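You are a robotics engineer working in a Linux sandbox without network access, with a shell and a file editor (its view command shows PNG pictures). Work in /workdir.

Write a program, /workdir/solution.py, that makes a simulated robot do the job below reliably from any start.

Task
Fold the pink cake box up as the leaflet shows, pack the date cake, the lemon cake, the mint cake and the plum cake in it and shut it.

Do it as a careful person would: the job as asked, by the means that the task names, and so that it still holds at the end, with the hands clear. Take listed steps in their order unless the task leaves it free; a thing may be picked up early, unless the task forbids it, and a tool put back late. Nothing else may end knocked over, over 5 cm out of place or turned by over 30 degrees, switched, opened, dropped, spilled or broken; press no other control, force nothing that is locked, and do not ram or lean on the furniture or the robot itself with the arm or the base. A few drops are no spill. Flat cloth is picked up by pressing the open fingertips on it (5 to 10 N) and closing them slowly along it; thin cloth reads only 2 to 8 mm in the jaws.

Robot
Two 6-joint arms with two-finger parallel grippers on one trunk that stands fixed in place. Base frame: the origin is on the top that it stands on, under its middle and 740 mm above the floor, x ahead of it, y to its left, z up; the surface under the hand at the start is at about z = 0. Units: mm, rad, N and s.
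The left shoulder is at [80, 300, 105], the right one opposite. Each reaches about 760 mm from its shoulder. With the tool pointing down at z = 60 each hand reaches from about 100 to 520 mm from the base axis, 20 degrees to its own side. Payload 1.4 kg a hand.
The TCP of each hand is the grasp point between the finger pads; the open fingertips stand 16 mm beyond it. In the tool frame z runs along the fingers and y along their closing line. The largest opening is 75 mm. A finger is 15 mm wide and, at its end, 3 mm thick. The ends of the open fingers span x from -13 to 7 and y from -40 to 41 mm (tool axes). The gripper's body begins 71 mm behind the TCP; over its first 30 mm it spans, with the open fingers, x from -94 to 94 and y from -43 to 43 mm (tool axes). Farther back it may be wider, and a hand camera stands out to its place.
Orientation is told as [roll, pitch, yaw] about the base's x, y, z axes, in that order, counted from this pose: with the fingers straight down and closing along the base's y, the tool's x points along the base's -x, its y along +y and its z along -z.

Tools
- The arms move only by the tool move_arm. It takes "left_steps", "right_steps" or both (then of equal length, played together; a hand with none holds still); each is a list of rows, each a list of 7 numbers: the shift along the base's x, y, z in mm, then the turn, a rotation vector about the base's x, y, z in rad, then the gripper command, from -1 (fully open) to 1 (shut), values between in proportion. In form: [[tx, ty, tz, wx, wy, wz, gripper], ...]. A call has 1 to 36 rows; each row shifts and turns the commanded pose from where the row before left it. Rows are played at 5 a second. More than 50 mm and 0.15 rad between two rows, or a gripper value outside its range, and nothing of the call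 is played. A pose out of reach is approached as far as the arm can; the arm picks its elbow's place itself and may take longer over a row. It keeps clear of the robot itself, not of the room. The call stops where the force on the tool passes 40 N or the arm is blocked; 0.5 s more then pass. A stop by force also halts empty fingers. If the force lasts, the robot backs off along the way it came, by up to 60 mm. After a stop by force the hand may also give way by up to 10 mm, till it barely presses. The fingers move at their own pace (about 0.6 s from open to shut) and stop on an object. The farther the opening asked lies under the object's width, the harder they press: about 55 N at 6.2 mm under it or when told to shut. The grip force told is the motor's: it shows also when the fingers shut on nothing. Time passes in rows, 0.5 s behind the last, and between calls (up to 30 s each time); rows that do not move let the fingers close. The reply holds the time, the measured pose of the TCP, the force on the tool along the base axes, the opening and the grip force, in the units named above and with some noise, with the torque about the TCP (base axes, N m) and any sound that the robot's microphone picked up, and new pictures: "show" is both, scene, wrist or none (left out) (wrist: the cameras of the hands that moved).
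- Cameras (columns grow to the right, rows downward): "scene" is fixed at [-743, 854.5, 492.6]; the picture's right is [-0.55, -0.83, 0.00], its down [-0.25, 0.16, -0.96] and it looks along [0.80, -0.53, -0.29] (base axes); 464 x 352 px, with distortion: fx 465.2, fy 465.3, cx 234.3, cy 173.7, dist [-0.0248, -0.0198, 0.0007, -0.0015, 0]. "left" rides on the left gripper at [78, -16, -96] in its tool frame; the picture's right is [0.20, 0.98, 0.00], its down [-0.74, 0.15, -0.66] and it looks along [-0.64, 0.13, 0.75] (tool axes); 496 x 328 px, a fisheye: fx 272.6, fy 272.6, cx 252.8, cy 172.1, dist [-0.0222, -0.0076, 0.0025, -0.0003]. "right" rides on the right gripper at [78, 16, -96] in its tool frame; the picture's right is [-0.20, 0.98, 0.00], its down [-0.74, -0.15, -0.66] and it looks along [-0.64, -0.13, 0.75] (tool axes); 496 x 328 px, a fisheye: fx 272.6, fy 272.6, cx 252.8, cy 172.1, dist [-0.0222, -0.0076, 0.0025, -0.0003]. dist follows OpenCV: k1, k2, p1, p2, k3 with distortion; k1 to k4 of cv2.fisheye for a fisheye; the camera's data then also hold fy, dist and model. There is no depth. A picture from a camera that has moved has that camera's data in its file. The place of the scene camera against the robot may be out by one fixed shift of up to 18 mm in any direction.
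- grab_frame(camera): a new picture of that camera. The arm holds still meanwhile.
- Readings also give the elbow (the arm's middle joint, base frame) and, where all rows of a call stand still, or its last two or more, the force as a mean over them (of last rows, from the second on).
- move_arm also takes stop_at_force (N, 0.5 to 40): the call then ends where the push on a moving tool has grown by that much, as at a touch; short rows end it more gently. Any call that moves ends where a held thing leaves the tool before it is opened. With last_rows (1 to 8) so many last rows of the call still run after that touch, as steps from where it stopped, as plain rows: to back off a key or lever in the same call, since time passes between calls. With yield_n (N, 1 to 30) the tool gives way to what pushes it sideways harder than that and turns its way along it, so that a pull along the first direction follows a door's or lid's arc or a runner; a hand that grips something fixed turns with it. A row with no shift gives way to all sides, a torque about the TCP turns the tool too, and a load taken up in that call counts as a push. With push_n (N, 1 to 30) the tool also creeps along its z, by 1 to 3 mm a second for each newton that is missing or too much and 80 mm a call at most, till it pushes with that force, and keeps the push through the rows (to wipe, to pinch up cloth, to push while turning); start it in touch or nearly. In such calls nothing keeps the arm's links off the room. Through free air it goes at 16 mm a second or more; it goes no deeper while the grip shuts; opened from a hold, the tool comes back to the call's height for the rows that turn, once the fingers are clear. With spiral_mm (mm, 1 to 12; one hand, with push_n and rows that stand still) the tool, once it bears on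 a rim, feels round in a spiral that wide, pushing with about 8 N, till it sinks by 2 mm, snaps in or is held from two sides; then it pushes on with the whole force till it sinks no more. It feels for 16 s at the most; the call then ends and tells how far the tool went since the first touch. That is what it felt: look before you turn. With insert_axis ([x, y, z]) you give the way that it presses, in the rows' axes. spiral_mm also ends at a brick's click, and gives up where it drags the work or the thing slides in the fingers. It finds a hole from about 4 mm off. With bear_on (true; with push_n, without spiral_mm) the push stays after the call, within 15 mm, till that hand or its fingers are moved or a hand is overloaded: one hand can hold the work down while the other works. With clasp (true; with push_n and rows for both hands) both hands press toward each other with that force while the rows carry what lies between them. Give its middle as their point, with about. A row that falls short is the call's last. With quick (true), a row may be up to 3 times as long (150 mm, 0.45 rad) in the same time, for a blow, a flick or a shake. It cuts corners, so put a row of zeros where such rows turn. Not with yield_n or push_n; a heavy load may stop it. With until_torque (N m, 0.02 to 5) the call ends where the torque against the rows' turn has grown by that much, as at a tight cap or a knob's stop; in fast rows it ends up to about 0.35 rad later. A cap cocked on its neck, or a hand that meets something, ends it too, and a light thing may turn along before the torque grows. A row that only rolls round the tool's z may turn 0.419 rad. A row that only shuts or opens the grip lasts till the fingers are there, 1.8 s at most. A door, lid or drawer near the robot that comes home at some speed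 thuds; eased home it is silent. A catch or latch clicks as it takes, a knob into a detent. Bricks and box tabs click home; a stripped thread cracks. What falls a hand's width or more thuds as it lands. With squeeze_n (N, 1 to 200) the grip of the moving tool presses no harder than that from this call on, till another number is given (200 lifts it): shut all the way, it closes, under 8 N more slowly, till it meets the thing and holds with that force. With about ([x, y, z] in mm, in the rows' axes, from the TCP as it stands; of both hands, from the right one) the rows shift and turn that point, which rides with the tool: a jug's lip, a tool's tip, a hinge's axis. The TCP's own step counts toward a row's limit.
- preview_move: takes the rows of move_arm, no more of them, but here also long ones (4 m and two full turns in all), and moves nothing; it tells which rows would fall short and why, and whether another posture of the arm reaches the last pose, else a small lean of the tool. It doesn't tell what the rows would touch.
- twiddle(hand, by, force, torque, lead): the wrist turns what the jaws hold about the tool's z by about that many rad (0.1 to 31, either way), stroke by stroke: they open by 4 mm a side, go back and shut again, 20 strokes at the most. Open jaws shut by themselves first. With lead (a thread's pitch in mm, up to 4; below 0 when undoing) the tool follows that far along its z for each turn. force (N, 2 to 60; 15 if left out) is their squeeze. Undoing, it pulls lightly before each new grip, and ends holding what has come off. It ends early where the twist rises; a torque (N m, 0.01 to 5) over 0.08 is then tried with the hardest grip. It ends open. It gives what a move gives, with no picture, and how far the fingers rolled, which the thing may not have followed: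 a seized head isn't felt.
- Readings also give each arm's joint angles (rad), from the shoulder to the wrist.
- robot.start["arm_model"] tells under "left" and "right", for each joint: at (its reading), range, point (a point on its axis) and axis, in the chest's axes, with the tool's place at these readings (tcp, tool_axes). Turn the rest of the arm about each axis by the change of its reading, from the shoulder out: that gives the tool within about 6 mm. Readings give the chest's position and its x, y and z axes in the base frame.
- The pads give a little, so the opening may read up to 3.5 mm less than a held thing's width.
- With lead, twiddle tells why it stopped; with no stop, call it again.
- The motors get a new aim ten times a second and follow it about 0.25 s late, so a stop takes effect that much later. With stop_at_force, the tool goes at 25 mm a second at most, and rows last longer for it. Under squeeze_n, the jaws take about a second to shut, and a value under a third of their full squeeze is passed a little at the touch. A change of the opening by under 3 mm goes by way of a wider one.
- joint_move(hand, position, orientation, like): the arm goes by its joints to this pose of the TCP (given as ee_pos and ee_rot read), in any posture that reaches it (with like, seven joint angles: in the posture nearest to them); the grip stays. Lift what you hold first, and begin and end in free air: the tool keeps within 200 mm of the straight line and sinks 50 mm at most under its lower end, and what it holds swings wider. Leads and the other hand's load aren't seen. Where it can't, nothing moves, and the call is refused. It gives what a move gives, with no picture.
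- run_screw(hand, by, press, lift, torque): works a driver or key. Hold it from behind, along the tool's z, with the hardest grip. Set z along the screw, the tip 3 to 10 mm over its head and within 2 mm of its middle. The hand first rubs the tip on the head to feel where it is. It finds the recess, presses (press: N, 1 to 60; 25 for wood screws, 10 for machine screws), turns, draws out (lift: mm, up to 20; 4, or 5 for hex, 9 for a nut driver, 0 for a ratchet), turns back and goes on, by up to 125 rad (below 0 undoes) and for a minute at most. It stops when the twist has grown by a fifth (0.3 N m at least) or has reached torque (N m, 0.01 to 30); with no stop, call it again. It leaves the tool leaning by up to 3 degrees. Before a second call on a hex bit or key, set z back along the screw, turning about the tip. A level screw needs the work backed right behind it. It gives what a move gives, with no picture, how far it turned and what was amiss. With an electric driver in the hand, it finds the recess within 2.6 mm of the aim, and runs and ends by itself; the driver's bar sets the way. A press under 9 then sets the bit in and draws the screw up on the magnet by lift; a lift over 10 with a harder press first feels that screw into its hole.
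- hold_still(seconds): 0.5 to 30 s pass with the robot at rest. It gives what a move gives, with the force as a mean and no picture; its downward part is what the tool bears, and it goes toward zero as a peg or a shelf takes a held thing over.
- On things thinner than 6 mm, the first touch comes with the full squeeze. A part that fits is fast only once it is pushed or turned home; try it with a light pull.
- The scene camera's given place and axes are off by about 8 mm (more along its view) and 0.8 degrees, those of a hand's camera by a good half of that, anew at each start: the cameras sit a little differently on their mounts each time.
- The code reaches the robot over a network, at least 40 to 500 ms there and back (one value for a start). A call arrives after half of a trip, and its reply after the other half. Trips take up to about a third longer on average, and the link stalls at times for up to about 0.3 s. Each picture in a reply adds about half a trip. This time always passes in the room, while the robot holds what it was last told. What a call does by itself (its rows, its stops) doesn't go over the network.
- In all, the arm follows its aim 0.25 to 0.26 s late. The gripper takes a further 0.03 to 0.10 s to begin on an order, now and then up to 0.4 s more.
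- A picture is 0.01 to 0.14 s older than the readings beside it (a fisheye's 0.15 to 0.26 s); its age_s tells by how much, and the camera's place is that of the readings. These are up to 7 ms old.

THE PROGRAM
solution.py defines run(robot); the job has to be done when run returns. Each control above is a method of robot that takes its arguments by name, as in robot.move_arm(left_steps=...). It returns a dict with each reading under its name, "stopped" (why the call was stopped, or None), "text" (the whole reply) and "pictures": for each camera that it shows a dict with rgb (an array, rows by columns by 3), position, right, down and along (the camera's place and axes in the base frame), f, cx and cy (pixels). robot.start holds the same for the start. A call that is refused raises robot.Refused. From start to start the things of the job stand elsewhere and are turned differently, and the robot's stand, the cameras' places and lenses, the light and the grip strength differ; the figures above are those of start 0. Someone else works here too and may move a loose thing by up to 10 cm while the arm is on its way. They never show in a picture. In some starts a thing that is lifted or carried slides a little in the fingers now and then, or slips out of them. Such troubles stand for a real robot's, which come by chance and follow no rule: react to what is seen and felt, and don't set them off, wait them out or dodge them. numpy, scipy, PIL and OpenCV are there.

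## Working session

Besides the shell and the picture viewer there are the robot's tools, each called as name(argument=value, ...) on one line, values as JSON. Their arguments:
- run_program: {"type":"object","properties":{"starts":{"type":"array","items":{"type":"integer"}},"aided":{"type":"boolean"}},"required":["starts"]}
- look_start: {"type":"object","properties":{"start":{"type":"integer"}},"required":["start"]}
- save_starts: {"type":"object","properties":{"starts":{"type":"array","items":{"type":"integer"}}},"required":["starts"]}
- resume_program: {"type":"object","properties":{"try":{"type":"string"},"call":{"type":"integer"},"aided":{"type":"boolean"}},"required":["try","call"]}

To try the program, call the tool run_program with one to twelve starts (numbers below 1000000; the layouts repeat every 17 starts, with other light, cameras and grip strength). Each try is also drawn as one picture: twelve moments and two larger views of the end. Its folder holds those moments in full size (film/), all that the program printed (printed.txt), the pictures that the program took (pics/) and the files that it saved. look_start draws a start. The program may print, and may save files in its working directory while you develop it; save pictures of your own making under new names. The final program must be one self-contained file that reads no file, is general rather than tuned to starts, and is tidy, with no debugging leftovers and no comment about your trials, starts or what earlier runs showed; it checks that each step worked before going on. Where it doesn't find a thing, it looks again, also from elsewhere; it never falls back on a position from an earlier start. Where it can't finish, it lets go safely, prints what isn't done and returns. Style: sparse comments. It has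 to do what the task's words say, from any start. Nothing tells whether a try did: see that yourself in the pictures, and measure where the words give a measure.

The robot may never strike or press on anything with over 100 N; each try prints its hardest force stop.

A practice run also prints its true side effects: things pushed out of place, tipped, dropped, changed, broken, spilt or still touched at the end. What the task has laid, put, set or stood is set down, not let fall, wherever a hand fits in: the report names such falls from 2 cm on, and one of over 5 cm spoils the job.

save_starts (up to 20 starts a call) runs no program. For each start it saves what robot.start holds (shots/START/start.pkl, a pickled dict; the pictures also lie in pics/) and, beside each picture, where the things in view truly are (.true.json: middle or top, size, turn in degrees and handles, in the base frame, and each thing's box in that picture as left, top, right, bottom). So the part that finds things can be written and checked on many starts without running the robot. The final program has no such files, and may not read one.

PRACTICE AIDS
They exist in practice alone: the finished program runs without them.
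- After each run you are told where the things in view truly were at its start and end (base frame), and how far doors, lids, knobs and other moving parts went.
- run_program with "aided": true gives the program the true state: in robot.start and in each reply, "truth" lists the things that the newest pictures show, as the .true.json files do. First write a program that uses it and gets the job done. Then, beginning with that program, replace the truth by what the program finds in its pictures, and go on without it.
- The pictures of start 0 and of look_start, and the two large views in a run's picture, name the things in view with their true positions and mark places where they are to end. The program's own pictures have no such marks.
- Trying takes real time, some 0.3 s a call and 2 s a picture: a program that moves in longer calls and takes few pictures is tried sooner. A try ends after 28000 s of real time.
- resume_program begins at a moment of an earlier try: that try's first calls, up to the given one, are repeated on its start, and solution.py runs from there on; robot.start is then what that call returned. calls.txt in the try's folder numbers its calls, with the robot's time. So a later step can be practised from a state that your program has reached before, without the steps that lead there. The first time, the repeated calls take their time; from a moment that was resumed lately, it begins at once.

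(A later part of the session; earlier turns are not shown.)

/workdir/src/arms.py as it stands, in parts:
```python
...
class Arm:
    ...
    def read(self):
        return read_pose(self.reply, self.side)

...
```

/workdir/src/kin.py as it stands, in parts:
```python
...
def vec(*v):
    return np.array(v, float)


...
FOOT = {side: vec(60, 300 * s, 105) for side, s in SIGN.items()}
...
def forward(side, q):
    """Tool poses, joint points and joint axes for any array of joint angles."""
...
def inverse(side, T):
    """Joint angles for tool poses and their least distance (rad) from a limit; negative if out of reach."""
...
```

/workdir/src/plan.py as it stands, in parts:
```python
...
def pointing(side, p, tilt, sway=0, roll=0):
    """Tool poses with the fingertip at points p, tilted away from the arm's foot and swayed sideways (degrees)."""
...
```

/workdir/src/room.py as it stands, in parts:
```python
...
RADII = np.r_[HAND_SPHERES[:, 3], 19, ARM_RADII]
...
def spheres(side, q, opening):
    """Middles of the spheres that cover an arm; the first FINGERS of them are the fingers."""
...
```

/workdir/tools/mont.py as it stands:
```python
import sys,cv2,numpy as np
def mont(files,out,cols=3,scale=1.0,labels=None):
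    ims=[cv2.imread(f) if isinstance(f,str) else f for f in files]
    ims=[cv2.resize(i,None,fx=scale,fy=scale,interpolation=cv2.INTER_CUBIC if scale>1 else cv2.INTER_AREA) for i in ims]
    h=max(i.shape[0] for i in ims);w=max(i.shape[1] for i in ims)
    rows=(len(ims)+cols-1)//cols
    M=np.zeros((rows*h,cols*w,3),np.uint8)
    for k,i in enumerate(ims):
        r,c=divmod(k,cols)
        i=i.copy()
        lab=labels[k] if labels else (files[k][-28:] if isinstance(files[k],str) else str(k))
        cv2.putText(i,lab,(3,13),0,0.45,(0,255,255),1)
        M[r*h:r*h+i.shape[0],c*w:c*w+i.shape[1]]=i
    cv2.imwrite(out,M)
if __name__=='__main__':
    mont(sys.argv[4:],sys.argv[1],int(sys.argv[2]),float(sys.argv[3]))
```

```bash
cd /workdir && cat src/hands.py src/job.py
```

```text
class Hands:
    """Both arms at the table: getting about, holding the box down and sliding it to where a task can be done."""

    def __init__(self, robot):
        self.robot, self.rng, self.belief = robot, np.random.default_rng(0), Belief()
        self.arms = {side: Arm(robot, side, self.belief) for side in SIGN}
        for side, arm in self.arms.items():
            arm.other = self.arms[OTHER[side]]
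        self.room = self.holding = None
        self.packed = []

    @property
    def B(self):
        return self.belief.box(self.belief.x)[0]

    @property
    def angles(self):
        return self.belief.box(self.belief.x)[1]

    def sight(self, arm, q):
        balls = np.vstack([np.c_[spheres(arm.other.side, arm.other.q, arm.other.opening), RADII], STAND_BALLS])
        balls[:, :3] = apply(inv(forward(arm.side, q + self.belief.offsets(arm.side))[0] @ arm.seat), balls[:, :3])
        return Sight(arm.view, arm.side, q, arm.seat, arm.opening, balls)

    def snap(self, arm):
        time.sleep(0.5)
        arm.view = View(self.robot.grab_frame(camera=arm.side)['pictures'][arm.side])
        return self.sight(arm, arm.bent(arm.view.T @ inv(arm.mount)))

    def outlooks(self, arm, target, heights=(65, 190)):
        """Free postures in which the hand's camera sees the target past the fingers, the nearest first."""
        spots = self.rng.uniform((-280, -280, heights[0]), (280, 280, heights[1]), (150, 40, 3)) + target * (1, 1, 0)
        T = np.concatenate([pointing(arm.side, p, *self.rng.uniform((-20, -30, -105), (45, 30, 105))) for p in spots])
        q, reach = inverse(arm.side, T)
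        C = T @ arm.seat
        u, v = arm.view.pixels(dot(np.swapaxes(C[:, :3, :3], 1, 2), (target - C[:, :3, 3])[:, None])).T
        q = q[(reach > 0.1) & (np.abs(u / arm.view.w - 0.5) < 0.3) & (np.abs(v / arm.view.h - 0.25) < 0.13)]
        q = q[self.clearance(arm.side, q, arm.opening) > 25]
        return q[np.argsort(norm((q - arm.q) * JOINT_SWEEP))]

    def see(self, arm, *names):
        """Looks until the box's place and the named creases are known; returns whether the hand had to move for it."""
        for attempt in range(6):
            sight = self.snap(arm)
            if self.belief.update(sight) < FOUND:
                self.belief.stir(min(6 * 2.5 ** attempt, 40), creases=3 * attempt)
            elif self.belief.haze(sight, names) < 1 + attempt / 3:
                self.report(sight, names)
                return attempt > 0
            self.report(sight, names)
            name = max(names, key=self.belief.doubt, default='base')
            postures = self.outlooks(arm, apply(self.B @ panel_frames(self.angles)[name], vec(*np.mean(PANELS[name][3], 0), 0)))[:30]
            if len(postures):
                cost = [self.belief.promise(self.sight(arm, q - self.belief.offsets(arm.side)), names) for q in postures]
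                self.travel(arm, postures[np.argmin(cost + norm((postures - arm.q) * JOINT_SWEEP) / 1500)], arm.at['opening'])
        raise Trouble('the box is not seen plainly')

    def clearance(self, side, q, opening, avoid=None):
        P, other = spheres(side, q, opening), self.arms[OTHER[side]]
        avoid = spheres(other.side, other.q, other.opening)[None] if avoid is None else avoid
        box = (from_panels(apply(inv(self.B), P), self.angles, raised_panels(self.angles)) - RADII).min(-1)
        tucked = norm((P[..., :-10, :] - FOOT[side])[..., :2]).min(-1) - 20
        return np.min([self.room.for_arm(P, busy=False), box + 5, tucked, *(between_arms(P, a) for a in avoid)], 0)

    def travel(self, arm, q, opening):
        for attempt in range(4):
            route, lack = find_route(lambda q: self.clearance(arm.side, q, max(opening, arm.opening)), arm.q, q, self.rng)
            try:
                if lack < 6 + 3 * attempt:
                    return arm.swing(route, opening)
            except Barred:
                arm.regain()
        raise Trouble(f'the {arm.side} arm finds no free route')

    def approach(self, arm, way):
        w = way.points[0]
        q = inverse(arm.side, tool_pose(w))[0]
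        if norm((q - arm.q) * JOINT_SWEEP) > 20:
            self.travel(arm, q, 0 if w['shut'] else w['opening'])

    def clear_for(self, side, way):
        """Takes the other arm out of the way."""
        arm, keys = self.arms[OTHER[side]], way.keys()
        q = np.vstack([inverse(side, keys.poses())[0], self.arms[side].q])
        avoid = spheres(side, np.vstack([q, (q[0] + q[-1]) / 2]), WIDE)
        if min(between_arms(spheres(arm.side, arm.q, arm.opening), a) for a in avoid) > 40:
            return
        spots = [FOOT[arm.side] + (r * np.cos(az), r * np.sin(az), z) for az in np.arange(-2.2, 2.3, 0.2) for r in (170, 240, 330) for z in (-15, 30)]
        q, reach = inverse(arm.side, np.concatenate([pointing(arm.side, np.array(spots), 10, 0, roll) for roll in (0, 80, -80)]))
        q = q[reach > 0.05]
        worth = 20 * np.minimum(self.clearance(arm.side, q, arm.opening, avoid), 45) - norm((q - arm.q) * JOINT_SWEEP)
        self.travel(arm, q[worth.argmax()], arm.at['opening'])

    def retreat(self, arm, opening, height=63):
        """Takes the load off a hand and draws it up, slanting away from whatever is near."""
        tip, start = arm.tip(arm.at['finger']), Way(points=[arm.at])
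        slants = [vec(0, 0, 0)] + [r * arc(a)[0][[1, 2, 0]] for r in (20, 45) for a in range(0, 360, 45)]
        ways = [start[:].to(force=0.7 * arm.at['force'] * Z).to().to(opening=opening, shut=False).to(tip + slant + max(height - tip[2], 10) * Z, speed=30)[1:] for slant in slants]
        q, reach = inverse(arm.side, np.array([way.poses()[-1] for way in ways]))
        worth = np.minimum(np.minimum(self.clearance(arm.side, q, opening), 200 * reach), 25) - norm(np.array(slants)) / 5
        for k in np.argsort(-worth)[:4]:
            try:
                return arm.follow(ways[k])
            except Trouble:
                ways = [way[-1:] for way in ways]

    def insist(self, arm, way, **options):
        """Follows a way to its end, although card that yields in the jaws counts as lost and stops both arms."""
        press = Way(points=[arm.other.at])
        for _ in range(8):
            try:
                return arm.follow(way, **options)
            except Slip:
                way = arm.rest
                if self.holding:
                    arm.other.follow(press)

    def let_go(self):
        if self.holding:
            arm, self.holding = self.holding, None
            self.retreat(arm, 0)

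    def hold(self, arm, T, press):
        tip = apply(T, TIP)
        way = Way(T[:3, :3]).to(tip + 60 * Z).to(tip + 8 * Z).to(tip, -2 * Z).to(force=press * Z).to(force=self.B[:3, :3] @ press)
        self.clear_for(arm.side, way)
        self.approach(arm, way)
        self.holding = arm
        try:
            arm.follow(way)
        except Barred:
            if arm.force[2] > 0.8 * press[2]:
                raise

    def arrange(self, task):
        """A plan for the task; the box is first slid to another place if it cannot be done where it lies."""
        self.let_go()
        for attempt in range(5):
            plan = plan_at(self.room, self.B, task)
            if plan.score >= 9 - 3 * attempt:
                return plan
            better = plan_elsewhere(self.room, self.B, task, self.rng, self.angles)
            if better.score > plan.score + 3:
                move = plan_slide(self.room, self.B, better.B, self.angles)
                self.note('slide', move)
                arm = self.arms[move.side]
                self.clear_for(arm.side, move.way)
                self.approach(arm, move.way)
                arm.follow(move.way)
                self.belief.stir(9, move.B, 2)
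                self.see(arm)
            elif plan.way:
                return plan
        raise Trouble('no place was found where both hands reach the box')

    def begin(self, task):
        """Brings both hands into place for a task; returns the working arm and the style of its way."""
        for _ in range(4):
            plan = self.arrange(task)
            self.note('plan', plan)
            arm, way = self.arms[plan.side], plan.way.placed(self.B)
            if plan.hold is None:
                self.clear_for(plan.side, way)
            else:
                self.hold(arm.other, plan.hold, task.press)
            self.approach(arm, way)
            self.belief.stir(3)
            if self.see(arm):
                self.approach(arm, plan.way.placed(self.B))
            if norm(apply(self.B, task.points) - apply(plan.B, task.points)).max() < 18:
                return arm, plan.way.style
        raise Trouble('the box does not stay in place')


class Job(Hands):
    def after(self, arm, shift=4, **expected):
        """Looks at what a piece of work has done; expected: crease -> (angle, doubt)."""
        self.belief.stir(shift, creases=2)
        for name, (angle, doubt) in expected.items():
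            self.belief.expect(name, angle, doubt)
        return self.see(arm, *[name for name in expected if expected[name][1] > 8])

    def nudge(self, arm, H, down, against):
        """Brings a pad against a flat panel's edge; returns the crease's frame as the finger has felt it."""
        self.approach(arm, down.placed(H))
        arm.follow(down.placed(H))
        H = pose(np.clip(arm.miss[2], -8, 8) * Z) @ H
        arm.follow(against.placed(H))
        return pose(np.clip(arm.miss, -8, 8)) @ H

    def pry(self, name):
        w, middle, _ = FLAPS[name]
        arm, (R, push) = self.begin(pry_task(name, self.angles))
        for _ in range(3):
            H = self.nudge(arm, self.B @ crease(name, middle), *nudge_way(w, R, push))
            arm.follow(pry_way(w, R, push).placed(H))
            self.after(arm, **{name: (20, 20)}, **({'top': (8, 10)} if name == 'front' else {}))
            if self.gapes(name):
                break

    def gapes(self, name):
        if name == 'front':
            return front_edge(*self.front_state())[2] > 28
        return FLAPS[name][0] * np.sin(min(self.angles[name], 90) * DEG) > 17

    def sweep(self, name, top, holds=(5,)):
        w, middle, _ = FLAPS[name]
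        arm, R = self.begin(sweep_task(name, self.angles, top))
        H = self.B @ crease(name, middle)
        (stages, back), extra = sweep_way(w, R, self.angles[name], top), 0
        for stage in stages:
            arm.follow(stage.placed(H, extra))
            extra = extra + arm.settle()
        for seconds in holds:
            self.robot.hold_still(seconds=seconds)
            self.peek(arm)
        arm.follow(back.placed(H))
        ears = {ear: (self.angles[ear] - 6, 8) for ear in PANELS if PANELS[ear][0] == name}
        self.after(arm, **{name: (0.58 * top, 20)}, **ears)

    def fold_flap(self, name, least, top):
        for attempt in range(5):
            if self.angles[name] >= least:
                return
            if not self.gapes(name):
                self.pry(name)
            if self.gapes(name):
                self.sweep(name, top)

    def fold_ear(self, name):
        side = PANELS[name][0]
        for attempt in range(4):
            arm, style = self.begin(ear_task(name, self.angles))
            there, back = ear_way(name, *style)
            arm.follow(there.placed(self.B), squeeze_n=28)
            self.robot.hold_still(seconds=4)
            self.peek(arm)
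            arm.follow(back.placed(self.B))
            self.after(arm, 10, **{name: (0.58 * style[2], 20), side: (self.angles[side], 6)})
            if self.angles[name] > (80 if name[0] == 'f' else 87):
                break

    def front_state(self):
        return self.angles['front'], self.angles['top'] + self.angles['inner']

    def roll_front(self):
        front, bend = self.front_state()

        def whole(*style):
            first = [roll_way(*style, front, bend)] if bend > 15 else [crimp_way(*style, front), roll_way(*style, 32, 35)]
            return joined(*first, fork_way(*style), seat_way(lean(0, *style)))

        arm, style = self.begin(front_task(whole, self.angles))
        if bend <= 15:
            self.insist(arm, crimp_way(*style, front).placed(self.B @ crease('front')), squeeze_n=28)
            self.after(arm, front=(33, 12), top=(32, 15))
            self.approach(arm, roll_way(*style, *self.front_state()).placed(self.B @ crease('front')))
        H = self.B @ crease('front')
        arm.follow(roll_way(*style, *self.front_state()).placed(H), squeeze_n=200)
        self.robot.hold_still(seconds=30)
        close, stroke, leave = pinch_way(*style)
        self.insist(arm, joined(fork_way(*style), close).placed(H))
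        for _ in range(3):
            if arm.opening > 10.5:
                self.insist(arm, joined(fork_way(*style)[-1:], close).placed(H))
        self.insist(arm, stroke.placed(H), squeeze_n=6)
        self.insist(arm, leave.placed(H))
        self.insist(arm, seat_way(lean(0, *style), 6).placed(H), squeeze_n=200)

    def seat_tabs(self):
        arm, R = self.begin(seat_task(self.angles))
        arm.follow(seat_way(R).placed(self.B @ crease('front')))
        self.after(arm, top=(90, 10), inner=(90, 10))

    def raise_back(self):
        arm, style = self.begin(raise_task(self.angles))
        for way in raise_way(*style):
            arm.follow(way.placed(self.B), squeeze_n=28)
            self.see(arm)

    def carry(self, side, place, pick, drop):
        arm, here, there = self.arms[side], apply(pick, TIP), apply(drop, TIP)
        take = Way(pick[:3, :3], WIDE).to(here + 62 * Z).to(here + 20 * Z).to(here, speed=8)
        put = Way(drop[:3, :3], 52).to(there + 70 * Z, shut=True).to(there + 25 * Z, speed=12).to(there, -2 * Z, speed=6)
        self.clear_for(side, joined(take, put))
        self.approach(arm, take)
        self.peek(arm)
        arm.follow(take, squeeze_n=20)
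        self.peek(arm)
        arm.follow(take[-1:].to(opening=52).to(shut=True).to().to().to().to().to().to(here + 62 * Z, speed=12))
        self.rep(arm, np.eye(4))
        self.approach(arm, put)
        self.peek(arm)
        arm.follow(put.to().to(shut=False, opening=59).to().to().to(there + 70 * Z, speed=12))
        self.peek(arm)

    def shut(self):
        plan = self.arrange(shut_task(self.angles))
        self.note('plan', plan)
        arm, style, R = self.arms[plan.side], plan.way.style, (inv(plan.B) @ plan.hold)[:3, :3]
        guide = guide_way(R, 72, 80)
        self.clear_for(arm.side, plan.way.placed(self.B))
        self.approach(arm.other, guide.placed(self.B @ pose(10 * X)))
        self.approach(arm, plan.way.placed(self.B))
        if self.see(arm):
            self.approach(arm, plan.way.placed(self.B))
        B = self.B
        arm.follow(reach_behind(style, self.angles, 160).placed(B))
        self.after(arm.other, back=(89, 2), lid=(70, 5))
        lag = 160 - self.angles['back'] - self.angles['lid']
        print('lag', lag)
        arm.follow(push_way(style, 0, 160, 162 + lag, 0.8).placed(B))
        self.after(arm.other, lid=(72, 3))
        guide = guide_way(R, self.angles['lid'], self.angles['tuck'])
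        self.stepwise(arm.other, guide, self.B)
        self.stepwise(arm, push_way(style, 0, 162 + lag, 172 + lag, 4), B, [2], [arm.other])
        self.rep(arm.other, self.B)
        arm.other.follow(guide[1::-1].placed(self.B))
        self.peek(arm.other)
        way = push_way(style, 0, 172 + lag, 180 + lag, 7)
        arm.follow(way.placed(B))
        self.rep(arm, B)
        self.robot.hold_still(seconds=10)
        self.peek(arm.other)
        arm.follow(way[-1:].to().to(way.last['p'] + 70 * Z).placed(B))
        self.peek(arm.other)
        self.robot.hold_still(seconds=30)
        self.peek(arm, arm.other)
```

```bash
cd /workdir && cat src/dev.py src/t1.py src/t3.py; cat tools/lib.py tools/data.py tools/ed.py tools/starts.py tools/b.sh tools/p.sh
```

```text
import pickle, glob, os, traceback
np.set_printoptions(precision=1, suppress=True, linewidth=170)
PARTS = {'right side': 'side+', 'left side': 'side-', 'right front ear': 'fear+', 'left front ear': 'fear-', 'right back ear': 'bear+', 'left back ear': 'bear-', 'front wall': 'front', 'wall top': 'top', 'inner wall': 'inner', 'back wall': 'back', 'lid': 'lid', 'right lid wing': 'wing+', 'left lid wing': 'wing-', 'lid flap': 'tuck'}

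def xyh(B): return '(%.0f,%.0f,%.0f)' % (B[0, 3], B[1, 3], heading(B) / DEG)

class Spy:
    """wraps the robot: logs calls, keeps the truth"""
    def __init__(s, robot):
        s.robot = robot; s.start = robot.start
        if s.start.get('time', 1) > 0: s.start = dict(s.start if 'left_ee_pos' in s.start else robot.hold_still(seconds=0.5), pictures=pickle.load(open('/workdir/shots/1/start.pkl', 'rb'))['pictures'], truth=[])
        s.extra = int('left_ee_pos' not in robot.start); s.Refused = robot.Refused
        s.quiet = False; s.n = 0; s.log = []; s.known = {}; s.things = {}; s.B = None; s.marks = {}
        s.see(s.start)
    def __getattr__(s, name):
        def call(**kw):
            r = getattr(s.robot, name)(**kw); s.n += 1
            s.log.append(dict(r, n=s.n, call=name))
            extra = [l for l in r['text'].split('\n') if not l.startswith(('right_', 'left_', 'chest', 'time', 'left joints', 'right joints', 'stops so far')) and 'picture' not in l.lower() and not l.startswith(('truth', 'truly'))]
            if extra and name != 'grab_frame': print('   #%d' % s.n, *[e.replace('; the commanded pose is now the measured one', '')[:200] for e in extra][:3])
            if r.get('pictures'): s.see(r)
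            return r
        return call
    def see(s, r):
        o = []; s.fresh = set()
        for t in r.get('truth', []):
            s.things[t['name']] = t
            if t['name'] == 'pink cake box':
                B = flat(*t['centre'][:2], (t['yaw'] - 90) * DEG)
                if s.B is None or xyh(B) != xyh(s.B) or t.get('tilt'): o.insert(0, f"box {xyh(B)}" + (f" tilt {t['tilt']}" if t.get('tilt') else ''))
                s.B = B
            elif 'now' in t:
                k = PARTS.get(t['name'][14:], t['name'])
                if abs(t['now'] - s.known.get(k, 0)) > 0.9: o.append(f"{k}:{t['now']:.0f}")
                s.known[k] = t['now']; s.fresh.add(k)
        if o and not s.quiet: print('   #%d truth' % s.n, ', '.join(o))

class Dev(Job):
    def __init__(s, robot):
        s.spy = Spy(robot)
        Job.__init__(s, s.spy)
        s.L, s.R = s.arms['left'], s.arms['right']
    also = ()
    known = property(lambda s: s.spy.known)
    def survey(s):
        T = s.spy.things; t = T['cake box leaflet']
        c = np.array([T[n + ' cake']['centre'] for n in ('date', 'lemon', 'mint', 'plum')]); m = c.mean(0); v = c[0] - m
        s.belief.stir(0, s.spy.B)
        s.room = Room(flat(*t['centre'][:2], t['yaw'] * DEG), flat(m[0], m[1], np.arctan2(v[1], v[0]) + np.pi / 4), s.belief)
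        for arm in s.L, s.R:
            views = []
            for x in 60, -150, -50:
                q = s.outlooks(arm, apply(s.B, x * X), (70, 140))
                for k in range(5):
                    try: s.travel(arm, q[min(len(views) * 10 + k, len(q) - 1)], 75); break
                    except Trouble as e: print(e)
                views.append((s.snap(arm).q, arm.view))
            arm.seat, plain = camera_seat([v for _, v in views], arm.mount); print('seat', apply(arm.mount @ inv(arm.seat), TIP), round(plain, 2))
            for q, arm.view in views: sight = s.sight(arm, q); s.belief.update(sight); s.report(sight, ())
    def begin(s, task):
        if not s.__dict__.get('begun'):
            arm, style = Job.begin(s, task); s.begun = arm.side, style; s.mark(s.spy.n, True)
        (side, style), s.begun = s.begun, None
        return s.arms[side], style
    def peek(s, *cams):
        for c in cams + s.also: s.spy.grab_frame(camera=getattr(c, 'side', c))
    def snap(s, arm):
        s.spy.quiet = True; sight = Job.snap(s, arm); s.spy.quiet = False
        s.prior = pickle.dumps(s.belief.__dict__)
        return sight
    def report(s, sight, names):
        b = s.belief; D = inv(s.spy.B) @ s.B; a = s.angles
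        print('   #%d see %s %.2f h%.1f' % (s.spy.n, sight.side[0], b.share, b.haze(sight, names)), xyh(s.spy.B), 'd(%.0f,%.0f,%.1f)' % (*D[:2, 3], heading(D) / DEG),
              *['%s %.0f(%+.0f~%.0f)' % (k, s.known.get(k, 0), a[k] - s.known.get(k, 0), b.doubt(k)) + '?' * (k not in s.spy.fresh) for k in NAMES[1:] if k in names or k in s.spy.fresh and abs(a[k] - s.known[k]) > 5])
        s.spy.log[-1].setdefault('looks', []).append(dict(side=sight.side, q=sight.q, seat=sight.seat, range=sight.range, view=sight.view.__dict__, prior=s.prior, post=pickle.dumps(b.__dict__), known=dict(s.known), B=s.spy.B))
    def note(s, tag, plan):
        print(tag, xyh(plan.B), plan.side, *['z%s x%s' % (v[:3, 2], v[:3, 0]) if isinstance(v, np.ndarray) and v.ndim == 2 else '%.0f' % v if isinstance(v, float) else v for v in (plan.way.style if isinstance(plan.way.style, tuple) else [plan.way.style])], round(plan.score), '' if plan.hold is None else 'hold %s %s' % (apply(inv(plan.B) @ plan.hold, TIP), plan.hold[:3, 2]))
    def mark(s, tag, quiet=False):
        if not quiet: print('MARK', tag, s.spy.n, {k: round(v) for k, v in s.known.items() if abs(v) > 1.5})
        own = {k: v for k, v in s.__dict__.items() if k not in ('robot', 'spy', 'arms', 'L', 'R', 'holding', 'belief')}
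        s.spy.marks[tag] = pickle.dumps(dict(n=s.spy.n, known=dict(s.known), things=dict(s.spy.things), B=s.spy.B, holding=s.holding and s.holding.side, belief=s.belief.__dict__, own=dict(own, room={k: v for k, v in s.room.__dict__.items() if k != 'belief'}),
                                arms={h: {k: v for k, v in a.__dict__.items() if k not in ('robot', 'other', 'belief', 'view', 'rest')} for h, a in s.arms.items()}))
    def resume(s, run, tag):
        m = pickle.loads(pickle.load(open(glob.glob(f'/workdir/runs/{run:03d}_*')[0] + '/marks.pkl', 'rb'))[tag])
        s.spy.n, s.spy.known, s.spy.things, s.spy.B = m['n'] + s.spy.extra, m['known'], m['things'], m['B']
        s.belief.__dict__.update(m['belief'])
        for h, a in s.arms.items(): a.__dict__.update(m['arms'][h])
        s.__dict__.update(m['own']); s.room = Room.__new__(Room); s.room.__dict__.update(m['own']['room'], belief=s.belief); s.holding = m['holding'] and s.arms[m['holding']]
    def rep(s, arm, H, tag=''):
        w = arm.at; p = apply(inv(H), arm.tip(w['finger']))
        print('   #%d' % s.spy.n, tag, 'tip', p, 'err', p - apply(inv(H), w['p']), 'F', (H[:3, :3].T @ arm.force).round(), 'o', arm.opening, 'g', arm.reply[arm.side + '_grip_force'])
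    def stepwise(s, arm, way, H, cuts=None, cams=None):
        cuts = range(1, len(way.points)) if cuts is None else cuts
        for i, j in zip([0, *cuts], [*cuts, None]):
            s.insist(arm, way[i:j].placed(H))
            s.rep(arm, H); s.peek(*(cams or [arm]))

def watch_regain():
    old = Arm.regain
    def regain(s):
        c = s.command; old(s); print('      regain', s.side, row_between(c, s.command) * (1, 1, 1, 57, 57, 57))
    Arm.regain = regain

def run(robot):
    d = Dev(robot)
    try: main(d)
    except Exception: print(traceback.format_exc()[-1200:])
    finally:
        pickle.dump(d.spy.log, open('log.pkl', 'wb')); pickle.dump(d.spy.marks, open('marks.pkl', 'wb')); print(' ' * 3000)

def main(d):
    d.resume(107, 'packed')
    d.shut()

def true_cakes(d):
    T = d.spy.things
    return {n: pose((T[n + ' cake']['centre'][2] - 11) * Z) @ flat(*T[n + ' cake']['centre'][:2], T[n + ' cake']['yaw'] * DEG) for n in ('date', 'lemon', 'mint', 'plum')}

def main(d):
    d.resume(98, 'tuck')
    d.sweep('tuck', 165, (15,))
    d.sweep('wing+', 150, (5,))
    d.sweep('wing-', 145, (30, 30))
    d.mark('flaps')
    arm, style = d.begin(tilt_task(d.angles))
    there, back = tilt_way(*style)
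    B = d.B
    d.insist(arm, there.placed(B), squeeze_n=200)
    d.robot.hold_still(seconds=5)
    d.insist(arm, back.placed(B))
    d.after(arm, 10, back=(25, 12), lid=(0, 5))
    arm, style = d.begin(raise_task(d.angles))
    there, back = push_way(d.angles, 120, *style)
    B = d.B
    arm.follow(there.placed(B))
    d.robot.hold_still(seconds=8)
    arm.follow(back.placed(B))
    d.after(arm, 10, back=(45, 12), lid=(12, 12))
    d.mark('back')
    d.let_go()
    for _ in range(9):
        cakes = true_cakes(d)
        print(*[n + xyh(inv(d.spy.B) @ c) for n, c in cakes.items()])
        left = [n for n in cakes if np.abs(apply(inv(d.B), cakes[n][:3, 3])).max() > 70]
        if not left: break
        n = min(left, key=lambda n: min(norm(cakes[n][:3, 3] - f) for f in FOOT.values()))
        others = [c for k, c in cakes.items() if k != n]
        slots = d.B @ SLOTS; slots = slots[from_cakes(slots[:, :3, 3], others) > 20]
        p = plan_carry(d.room, cakes[n], slots, others)
        if not p:
            sp = free_spots(d.room, others)
            p = plan_carry(d.room, cakes[n], sp, others, -np.abs(norm(sp[:, :3, 3] - FOOT['left']) - 400) / 10)
        if p:
            print(n, p[0], xyh(p[1]), np.arccos(-p[2][2, 2]) / DEG)
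            d.carry(*p); d.after(d.arms[p[0]])
        else:
            p = plan_pull(d.room, cakes[n], others); d.note('pull', p)
            arm = d.arms[p.side]; d.approach(arm, p.way); arm.follow(p.way); d.peek(arm)
    d.mark('packed')
import sys,pickle,glob,json,os
sys.path.insert(0,'/workdir/tools')
from mont import mont
import starts
for _f in open('/workdir/src/LIB').read().split(): exec(compile(open(f'/workdir/src/{_f}.py').read(),_f+'.py','exec'))
np.set_printoptions(precision=2,suppress=True,linewidth=170)
def rundir(n=None):
    if isinstance(n,tuple): return '/workdir/runs/%03d_start%d'%n
    return sorted(glob.glob('/workdir/runs/*' if n is None else f'/workdir/runs/{int(n):03d}_*'),key=lambda s:int(os.path.basename(s).split('_')[0]))[-1]
def log(n=None): return pickle.load(open(rundir(n)+'/log.pkl','rb'))
def bgr(a): return np.ascontiguousarray(a[...,::-1])
LEAF={6:(560,-160,175),13:(330,-560,125),15:(600,-160,175)}
def layout(s):
    T=starts.truth(s); t=T['pink cake box']; B=flat(*t['centre'][:2],(t['yaw']-90)*DEG)
    t=T.get('cake box leaflet'); l=(*t['centre'][:2],t['yaw']) if t else LEAF[s]
    c=np.array([T[n+' cake']['centre'] for n in('date','lemon','mint','plum')]); m=c.mean(0); v=c[0]-m
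    b=Belief(); b.stir(0,B)
    return Room(flat(l[0],l[1],l[2]*DEG),flat(m[0],m[1],np.arctan2(v[1],v[0])+np.pi/4),b),B
ALL=[0,1,2,20,4,5,6,7,8,9,10,11,12,13,14,15,16]
def xyh(B): return '(%d,%d,%d)'%(B[0,3],B[1,3],heading(B)/DEG)

def why(room, side, B, way):
    """the limiting terms of ease for one way"""
    keys=way.keys(); T=B@keys.poses(); op=keys.openings(); F=np.array([w['force'] for w in keys.points])@B[:3,:3].T
    q,reach=inverse(side,T); tips=T[:,:3,3]+T[:,:3,:3]@TIP; J=jacobian(side,q,tips)[...,:3]; bend=dot(J,F[:,None])/STIFFNESS
    P=spheres(side,q,op); lim=np.minimum(q-Q_LO,Q_HI-q)
    return dict(reach=round(200*reach.min()),joint=int(lim.min(0).argmin()),jl=round(200*lim.min()),leaf=round((from_leaflet(P,room.leaflet)-8-RADII).min()),room=round(room.for_arm(P).min()),defl=round(3*(98-norm((J*bend[...,None]).sum(-2))).min()))
TRAY=dict({n:0 for n in PANELS},**{n:90 for n in('side+','side-','fear+','fear-','bear+','bear-','front','top','inner')})
FLAPPED=dict(TRAY,**{'wing+':75,'wing-':75,'tuck':88})
PARTS = {'right side': 'side+', 'left side': 'side-', 'right front ear': 'fear+', 'left front ear': 'fear-', 'right back ear': 'bear+', 'left back ear': 'bear-', 'front wall': 'front', 'wall top': 'top', 'inner wall': 'inner', 'back wall': 'back', 'lid': 'lid', 'right lid wing': 'wing+', 'left lid wing': 'wing-', 'lid flap': 'tuck'}
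def shots(runs):
    out=[]
    for n in runs:
        try: L=log(n)
        except Exception: continue
        start=int(rundir(n).split('start')[1]); known={}; B=None
        m=re.search(r"d\.resume\((\d+), '([^']+)'\)",open(rundir(n)+'/solution.py').read().split('def main')[-1])
        if m:
            try:
                k=pickle.loads(pickle.load(open(rundir(int(m[1]))+'/marks.pkl','rb'))[m[2]]); known={('tuck' if 'flap' in a else a):b for a,b in k['known'].items()}; B=k['B']
            except Exception as e: known=None
        if known is None: continue
        last=None
        for r in L:
            fresh=set()
            if 'left_ee_pos' in r: last=r
            for t in r.get('truth',[]) if r.get('pictures') else []:
                if t['name']=='pink cake box': B=flat(*t['centre'][:2],(t['yaw']-90)*DEG); fresh.add('base'); tilt=t.get('tilt',0)
                elif 'now' in t: k=PARTS[t['name'][14:]]; known[k]=t['now']; fresh.add(k)
            for c,p in (r.get('pictures') or {}).items():
                if c!='scene' and B is not None and last:
                    out.append(dict(run=n,n=r['n'],start=start,side=c,pic=p,r=last,B=B,angles={k:known.get(k,0.0) for k in PANELS},fresh=fresh))
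    return out
def overlay(sight,bel,text='',k=1):
    im=bgr(sight.view.rgb).astype(float); im*=120/np.median(im.max(-1)); m=cv2.resize(sight.range,im.shape[1::-1],interpolation=cv2.INTER_NEAREST)<900; im[m]+=(35,10,0); im=np.clip(im,0,255).astype(np.uint8)
    if k!=1: im=cv2.resize(im,None,fx=k,fy=k,interpolation=cv2.INTER_CUBIC)
    e=Edges(sight,forward(sight.side,sight.q+bel.offsets(sight.side))[0]@sight.seat,*bel.box(bel.x))
    if len(e.p):
      miss,plain=sight.offsets(e,3); sup=plain*np.exp(-.5*(miss/1.5)**2)>.4
      for uv,s,g in zip(e.uv,e.sure,sup):
        col=((0,255,0) if g else (0,0,255)) if s else ((255,255,0) if g else (255,0,0))
        cv2.circle(im,tuple(int(x) for x in np.round(((uv+.5)*k-.5)*8)),9,col,-1,cv2.LINE_AA,3)
    for i,t in enumerate(text.split('\n')): cv2.putText(im,t,(3,im.shape[0]-8-14*i),0,0.42,(0,255,255),1)
    return im
def sheet(ims,cols,out='/workdir/view/a.png',k=1):
    ims=list(ims)+[0*ims[0]]*(-len(ims)%cols)
    a=np.vstack([np.hstack(ims[i:i+cols]) for i in range(0,len(ims),cols)])
    cv2.imwrite(out,a if k==1 else cv2.resize(a,None,fx=k,fy=k,interpolation=cv2.INTER_AREA))
def sight_of(s,bel):
    v=View(s['pic']); side=s['side']; q=inverse(side,v.T@inv(M[side]))[0]; q=q+sag(side,q); o=OTHER[side]
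    C=forward(side,q+bel.offsets(side))[0]@seat[side]
    balls=np.vstack([np.c_[spheres(o,inverse(o,read_pose(s['r'],o))[0]+bel.offsets(o),s['r'][o+'_opening']),RADII],STAND_BALLS]); balls[:,:3]=apply(inv(C),balls[:,:3])
    return Sight(v,side,q,seat[side],s['r'][side+'_opening'],balls)
def sub(f,*pairs):
    p='/workdir/src/'+f+'.py'; s=open(p).read()
    for a,b in zip(pairs[::2],pairs[1::2]):
        assert s.count(a)==1,(f,s.count(a),a[:80])
        s=s.replace(a,b)
    open(p,'w').write(s)
def cut(f,a,b,new):
    """replace from a up to (not including) b; b None: to the end"""
    p='/workdir/src/'+f+'.py'; s=open(p).read()
    assert s.count(a)==1,(f,s.count(a),a)
    i=s.index(a); j=len(s) if b is None else s.index(b,i+1)
    open(p,'w').write(s[:i]+new+s[j:])
def add(f,new): open('/workdir/src/'+f+'.py','a').write(new)
import json,pickle,sys
def truth(s):
    T={}
    for c in ['scene','left','right']:
        for t in json.load(open(f'/workdir/shots/{s}/pics/000_{c}.true.json'))['things']: T[t['name']]=t
    return T
def load(s): return pickle.load(open(f'/workdir/shots/{s}/start.pkl','rb'))
if __name__=='__main__':
  for s in map(int,sys.argv[1:]):
    T=truth(s); d=load(s)
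    print(s,s%17,d['left_ee_pos'],d['right_ee_pos'],d['pictures']['scene']['position'],end=' ')
    for n in ['pink cake box','cake box leaflet','plum cake']:
        t=T.get(n)
        if t: print(n[:4],t.get('centre',t.get('top'))[:2],t['yaw'],t['size'] if n[0]=='p' else '',end=' ')
    print()
#!/bin/bash
cd /workdir; cat $(for f in $(cat src/LIB) dev "$@"; do echo src/$f.py; done) > solution.py; python3 -m py_compile solution.py
#!/bin/bash
# printed output of all starts of the last run (or run $R), filtered by grep pattern $1
cd /workdir; n=${R:-$(ls -d runs/* | sort -V | tail -1 | sed 's/runs.//;s/_.*//')}; date +%H:%M
for d in runs/${n}_start${S:-*}; do echo "## $d"; grep -v '^ *$' $d/printed.txt | grep -E "${1:-.}" | cut -c1-${W:-150} | tail -${N:-60}; done
```

```bash
cd /workdir && python3 tools/mont.py view/a.png 4 0.85 $(for s in 0 1 2 20 4 5 6 7 8 9 10 11 12 13 14 15; do echo shots/$s/pics/000_scene.png; done) && python3 tools/starts.py 0 1 2 20 4 5 6 7 8 9 10 11 12 13 14 15 16 17 30 37
```

```text
0 0 [396.9, 296.0, 125.8] [304.2, -296.1, 127.3] [-743.   854.5  492.6] pink [216.0, 151.0] 114.0 [163.0, 173.0, 3.0] cake [375.0, -181.0] 167.0  plum [582.0, 196.0] -148.0 [52.0, 52.0, 22.0] 
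1 1 [396.6, 295.3, 121.2] [397.8, -295.4, 124.5] [-616.8 1422.3  429.6] pink [316.0, 192.0] 103.0 [163.0, 173.0, 3.0] cake [601.0, -169.0] 166.0  plum [585.0, 97.0] 92.0 [52.0, 52.0, 22.0] 
2 2 [396.7, 295.7, 121.2] [397.2, -295.3, 124.0] [ 192.8  546.2 1358.9] pink [257.0, 213.0] 95.0 [163.0, 173.0, 3.0] cake [503.0, -147.0] 176.0  plum [714.0, 129.0] -140.0 [52.0, 52.0, 22.0] 
20 3 [396.3, 296.1, 123.6] [100.7, -643.7, 127.3] [1136.6 -399.9  631.4] pink [346.0, -94.0] 36.0 [163.0, 173.0, 3.0] cake [311.0, -592.0] 129.0  plum [615.0, -299.0] -84.0 [52.0, 52.0, 22.0] 
4 4 [397.7, 295.7, 106.6] [395.1, -295.8, 128.8] [1046.3  578.1  392.1] pink [244.0, 221.0] 113.0 [163.0, 173.0, 3.0] cake [605.0, -155.0] 177.0  plum [619.0, 38.0] 172.0 [52.0, 52.0, 22.0] 
5 5 [393.3, 295.4, 121.1] [398.6, -295.8, 124.0] [894.7 371.6 929. ] pink [365.0, 193.0] 60.0 [163.0, 173.0, 3.0] cake [539.0, -149.0] 177.0  plum [669.0, 246.0] -57.0 [52.0, 52.0, 22.0] 
6 6 [396.9, 295.1, 125.5] [396.5, -295.5, 124.0] [861.4 413.5 908. ] pink [332.0, 180.0] 75.0 [163.0, 173.0, 3.0] plum [664.0, 141.0] 152.0 [52.0, 52.0, 22.0] 
7 7 [396.3, 295.3, 123.0] [392.0, -295.7, 126.7] [787.3 385.6 942.9] pink [223.0, 171.0] 86.0 [163.0, 173.0, 3.0] cake [639.0, -145.0] -179.0  plum [683.0, 133.0] -128.0 [52.0, 52.0, 22.0] 
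8 8 [397.1, 295.7, 121.3] [396.6, -295.3, 124.5] [992.5 331.3 808.9] pink [260.0, 208.0] 112.0 [163.0, 173.0, 3.0] cake [506.0, -169.0] 169.0  plum [670.0, 178.0] -145.0 [52.0, 52.0, 22.0] 
9 9 [392.9, 295.9, 121.5] [397.8, -295.9, 124.3] [1050.4  439.3  613.2] pink [318.0, 141.0] 95.0 [163.0, 173.0, 3.0] cake [535.0, -162.0] 174.0  plum [558.0, 69.0] 75.0 [52.0, 52.0, 22.0] 
10 10 [396.7, 295.6, 125.5] [398.3, -295.8, 124.3] [779.1 386.1 942.9] pink [259.0, 211.0] 121.0 [163.0, 173.0, 3.0] cake [446.0, -161.0] 176.0  plum [684.0, 175.0] -133.0 [52.0, 52.0, 22.0] 
11 11 [397.5, 294.7, 113.9] [397.5, -300.2, 123.0] [1090.6 1012.2  673.1] pink [267.0, 225.0] 101.0 [163.0, 173.0, 3.0] cake [533.0, -152.0] -170.0  plum [625.0, 149.0] 66.0 [52.0, 52.0, 22.0] 
12 12 [397.0, 295.1, 120.7] [396.4, -295.4, 124.2] [1043.9  572.1  695.3] pink [307.0, 170.0] 53.0 [163.0, 173.0, 3.0] cake [559.0, -163.0] 174.0  plum [680.0, 285.0] -115.0 [52.0, 52.0, 22.0] 
13 13 [398.0, 295.5, 108.6] [396.8, -295.5, 124.7] [ 359.9 1388.5  783.4] pink [282.0, -128.0] 26.0 [163.0, 173.0, 3.0] plum [626.0, -516.0] 176.0 [52.0, 52.0, 22.0] 
14 14 [397.1, 295.6, 126.3] [397.1, -299.5, 128.1] [1052.9 1145.7  387.2] pink [296.0, 135.0] 127.0 [163.0, 173.0, 3.0] cake [608.0, -163.0] -170.0  plum [699.0, 160.0] 149.0 [52.0, 52.0, 22.0] 
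15 15 [396.7, 295.8, 120.5] [396.8, -295.3, 124.1] [ 665.9  554.3 1431.7] pink [299.0, 209.0] 99.0 [163.0, 173.0, 3.0] plum [782.0, 182.0] 175.0 [52.0, 52.0, 22.0] 
16 16 [396.9, 295.6, 127.5] [396.4, -296.0, 124.3] [854.1 415.6 927.4] pink [359.0, 147.0] 102.0 [163.0, 173.0, 3.0] cake [597.0, -164.0] 173.0  plum [790.0, 115.0] -150.0 [52.0, 52.0, 22.0] 
17 0 [397.0, 295.7, 126.0] [304.4, -296.3, 127.4] [-443.5  666.5  450.9] pink [216.0, 151.0] 114.0 [163.0, 173.0, 3.0] cake [375.0, -181.0] 167.0  plum [582.0, 196.0] -148.0 [52.0, 52.0, 22.0] 
30 13 [397.7, 295.2, 108.7] [396.8, -295.6, 124.6] [ 643.5 -119.  1076.3] pink [282.0, -128.0] 26.0 [163.0, 173.0, 3.0] plum [626.0, -516.0] 176.0 [52.0, 52.0, 22.0] 
37 3 [396.5, 296.1, 123.8] [99.4, -645.2, 128.2] [ 525.4   13.6 1081.7] pink [346.0, -94.0] 36.0 [163.0, 173.0, 3.0] cake [310.0, -593.0] 129.0  plum [615.0, -299.0] -84.0 [52.0, 52.0, 22.0] 
```

View /workdir/view/a.png

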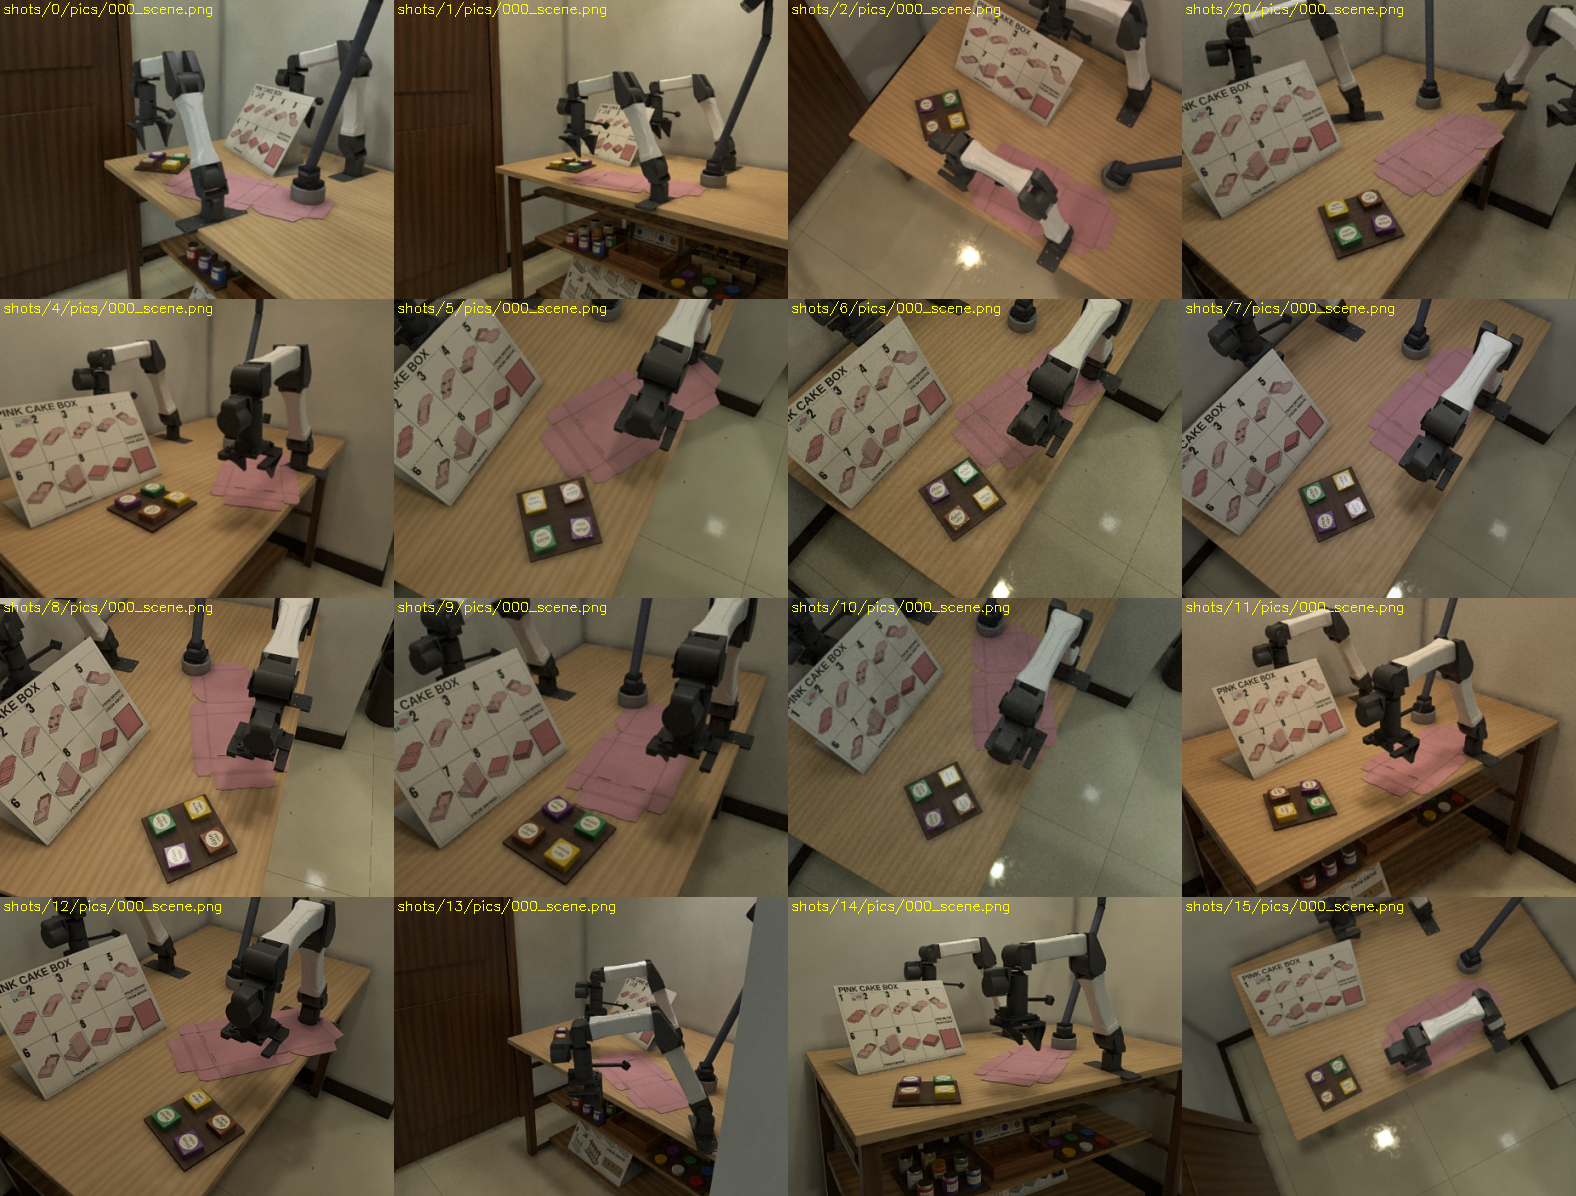

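```bash
cd /workdir && cat > /tmp/a.py <<'E'
exec(open('/workdir/tools/lib.py').read())
for r in (244,290,340):
  for z,t in ((250,20),(310,26),(320,30)):
    q,m=inverse('right',pointing('right',FOOT['right']*(1,1,0)+vec(r,0,z),t)); P=spheres('right',q,75)
    print(r,z,t,q,round(m,2),(P[:,2]-RADII)[:-10].min().round(), [(spheres('right',q+vec(0,0,0,0,s,1.75),75)[:,2]-RADII)[:-10].min().round() for s in (0,0.4,-0.4)])
for s in (1,-1):
  q=inverse('left',pointing('left',vec(350,300,320),30,0,100*s))[0]; print(q, forward('left',q)[0][:3,0])
print(pointing('left',vec(350,300,320),30,20,0)[:3,2], inverse('left',pointing('left',vec(350,300,320),30,20,0))[0])
E
python3 /tmp/a.py; cat shots/1/pics/000_scene.true.json | head -c 900
```

```text
244 250 20 [ 0.   -0.12  1.35  1.57  1.57  0.  ] -0.03 250.0 [np.float64(255.0), np.float64(249.0), np.float64(286.0)]
244 310 26 [ 0.   -0.04  0.99  1.74  1.57  0.  ] -0.2 310.0 [np.float64(316.0), np.float64(311.0), np.float64(346.0)]
244 320 30 [ 0.   -0.09  1.    1.7   1.57  0.  ] -0.17 320.0 [np.float64(326.0), np.float64(322.0), np.float64(356.0)]
290 250 20 [0.   0.05 1.18 1.56 1.57 0.  ] -0.02 250.0 [np.float64(255.0), np.float64(249.0), np.float64(286.0)]
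290 310 26 [0.   0.14 0.79 1.75 1.57 0.  ] -0.22 310.0 [np.float64(316.0), np.float64(311.0), np.float64(346.0)]
290 320 30 [0.   0.09 0.83 1.7  1.57 0.  ] -0.17 320.0 [np.float64(326.0), np.float64(322.0), np.float64(356.0)]
340 250 20 [0.   0.27 0.92 1.6  1.57 0.  ] -0.07 250.0 [np.float64(255.0), np.float64(249.0), np.float64(286.0)]
340 310 26 [0.   0.5  0.24 1.95 1.57 0.  ] -0.41 308.0 [np.float64(314.0), np.float64(309.0), np.float64(344.0)]
340 320 30 [0.   0.38 0.41 1.83 1.57 0.  ] -0.29 320.0 [np.float64(326.0), np.float64(322.0), np.float64(356.0)]
[-0.23 -0.16  1.22  1.57  1.46  1.55] [ 0.15 -0.98  0.09]
[ 0.23 -0.16  1.22  1.57  1.68 -1.55] [0.15 0.98 0.09]
[ 0.47  0.34 -0.81] [0.25 0.14 0.8  1.77 2.04 0.24]
{"time_s": 0.0, "things": [{"name": "pink cake box", "centre": [316.0, 192.0, 2.0], "size": [163.0, 173.0, 3.0], "yaw": 103.0, "tilt": 0, "foot_top_z": [0.0, 3.0], "box": [231, 204, 296, 221]}, {"name": "date cake", "centre": [674.0, 112.0, 20.0], "size": [52.0, 52.0, 22.0], "yaw": 104.0, "tilt": 0, "foot_top_z": [9.0, 31.0], "box": [197, 185, 214, 193]}, {"name": "pink cake box inside", "top": [314.0, 192.0, 3.0], "size": [136.0, 136.0], "yaw": 103.0}, {"name": "lemon cake", "centre": [659.0, 201.0, 20.0], "size": [52.0, 52.0, 22.0], "yaw": 100.0, "tilt": 0, "foot_top_z": [9.0, 31.0], "box": [183, 189, 201, 198]}, {"name": "mint cake", "centre": [570.0, 185.0, 20.0], "size": [52.0, 52.0, 22.0], "yaw": 104.0, "tilt": 0, "foot_top_z": [9.0, 31.0], "box": [203, 191, 220, 200]}, {"name": "plum cake", "centre": [585.0, 97.0, 20.0], "size": [52.0, 52.0, 22.0], "yaw": 92.0, "tilt": 0, "foot_to
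```

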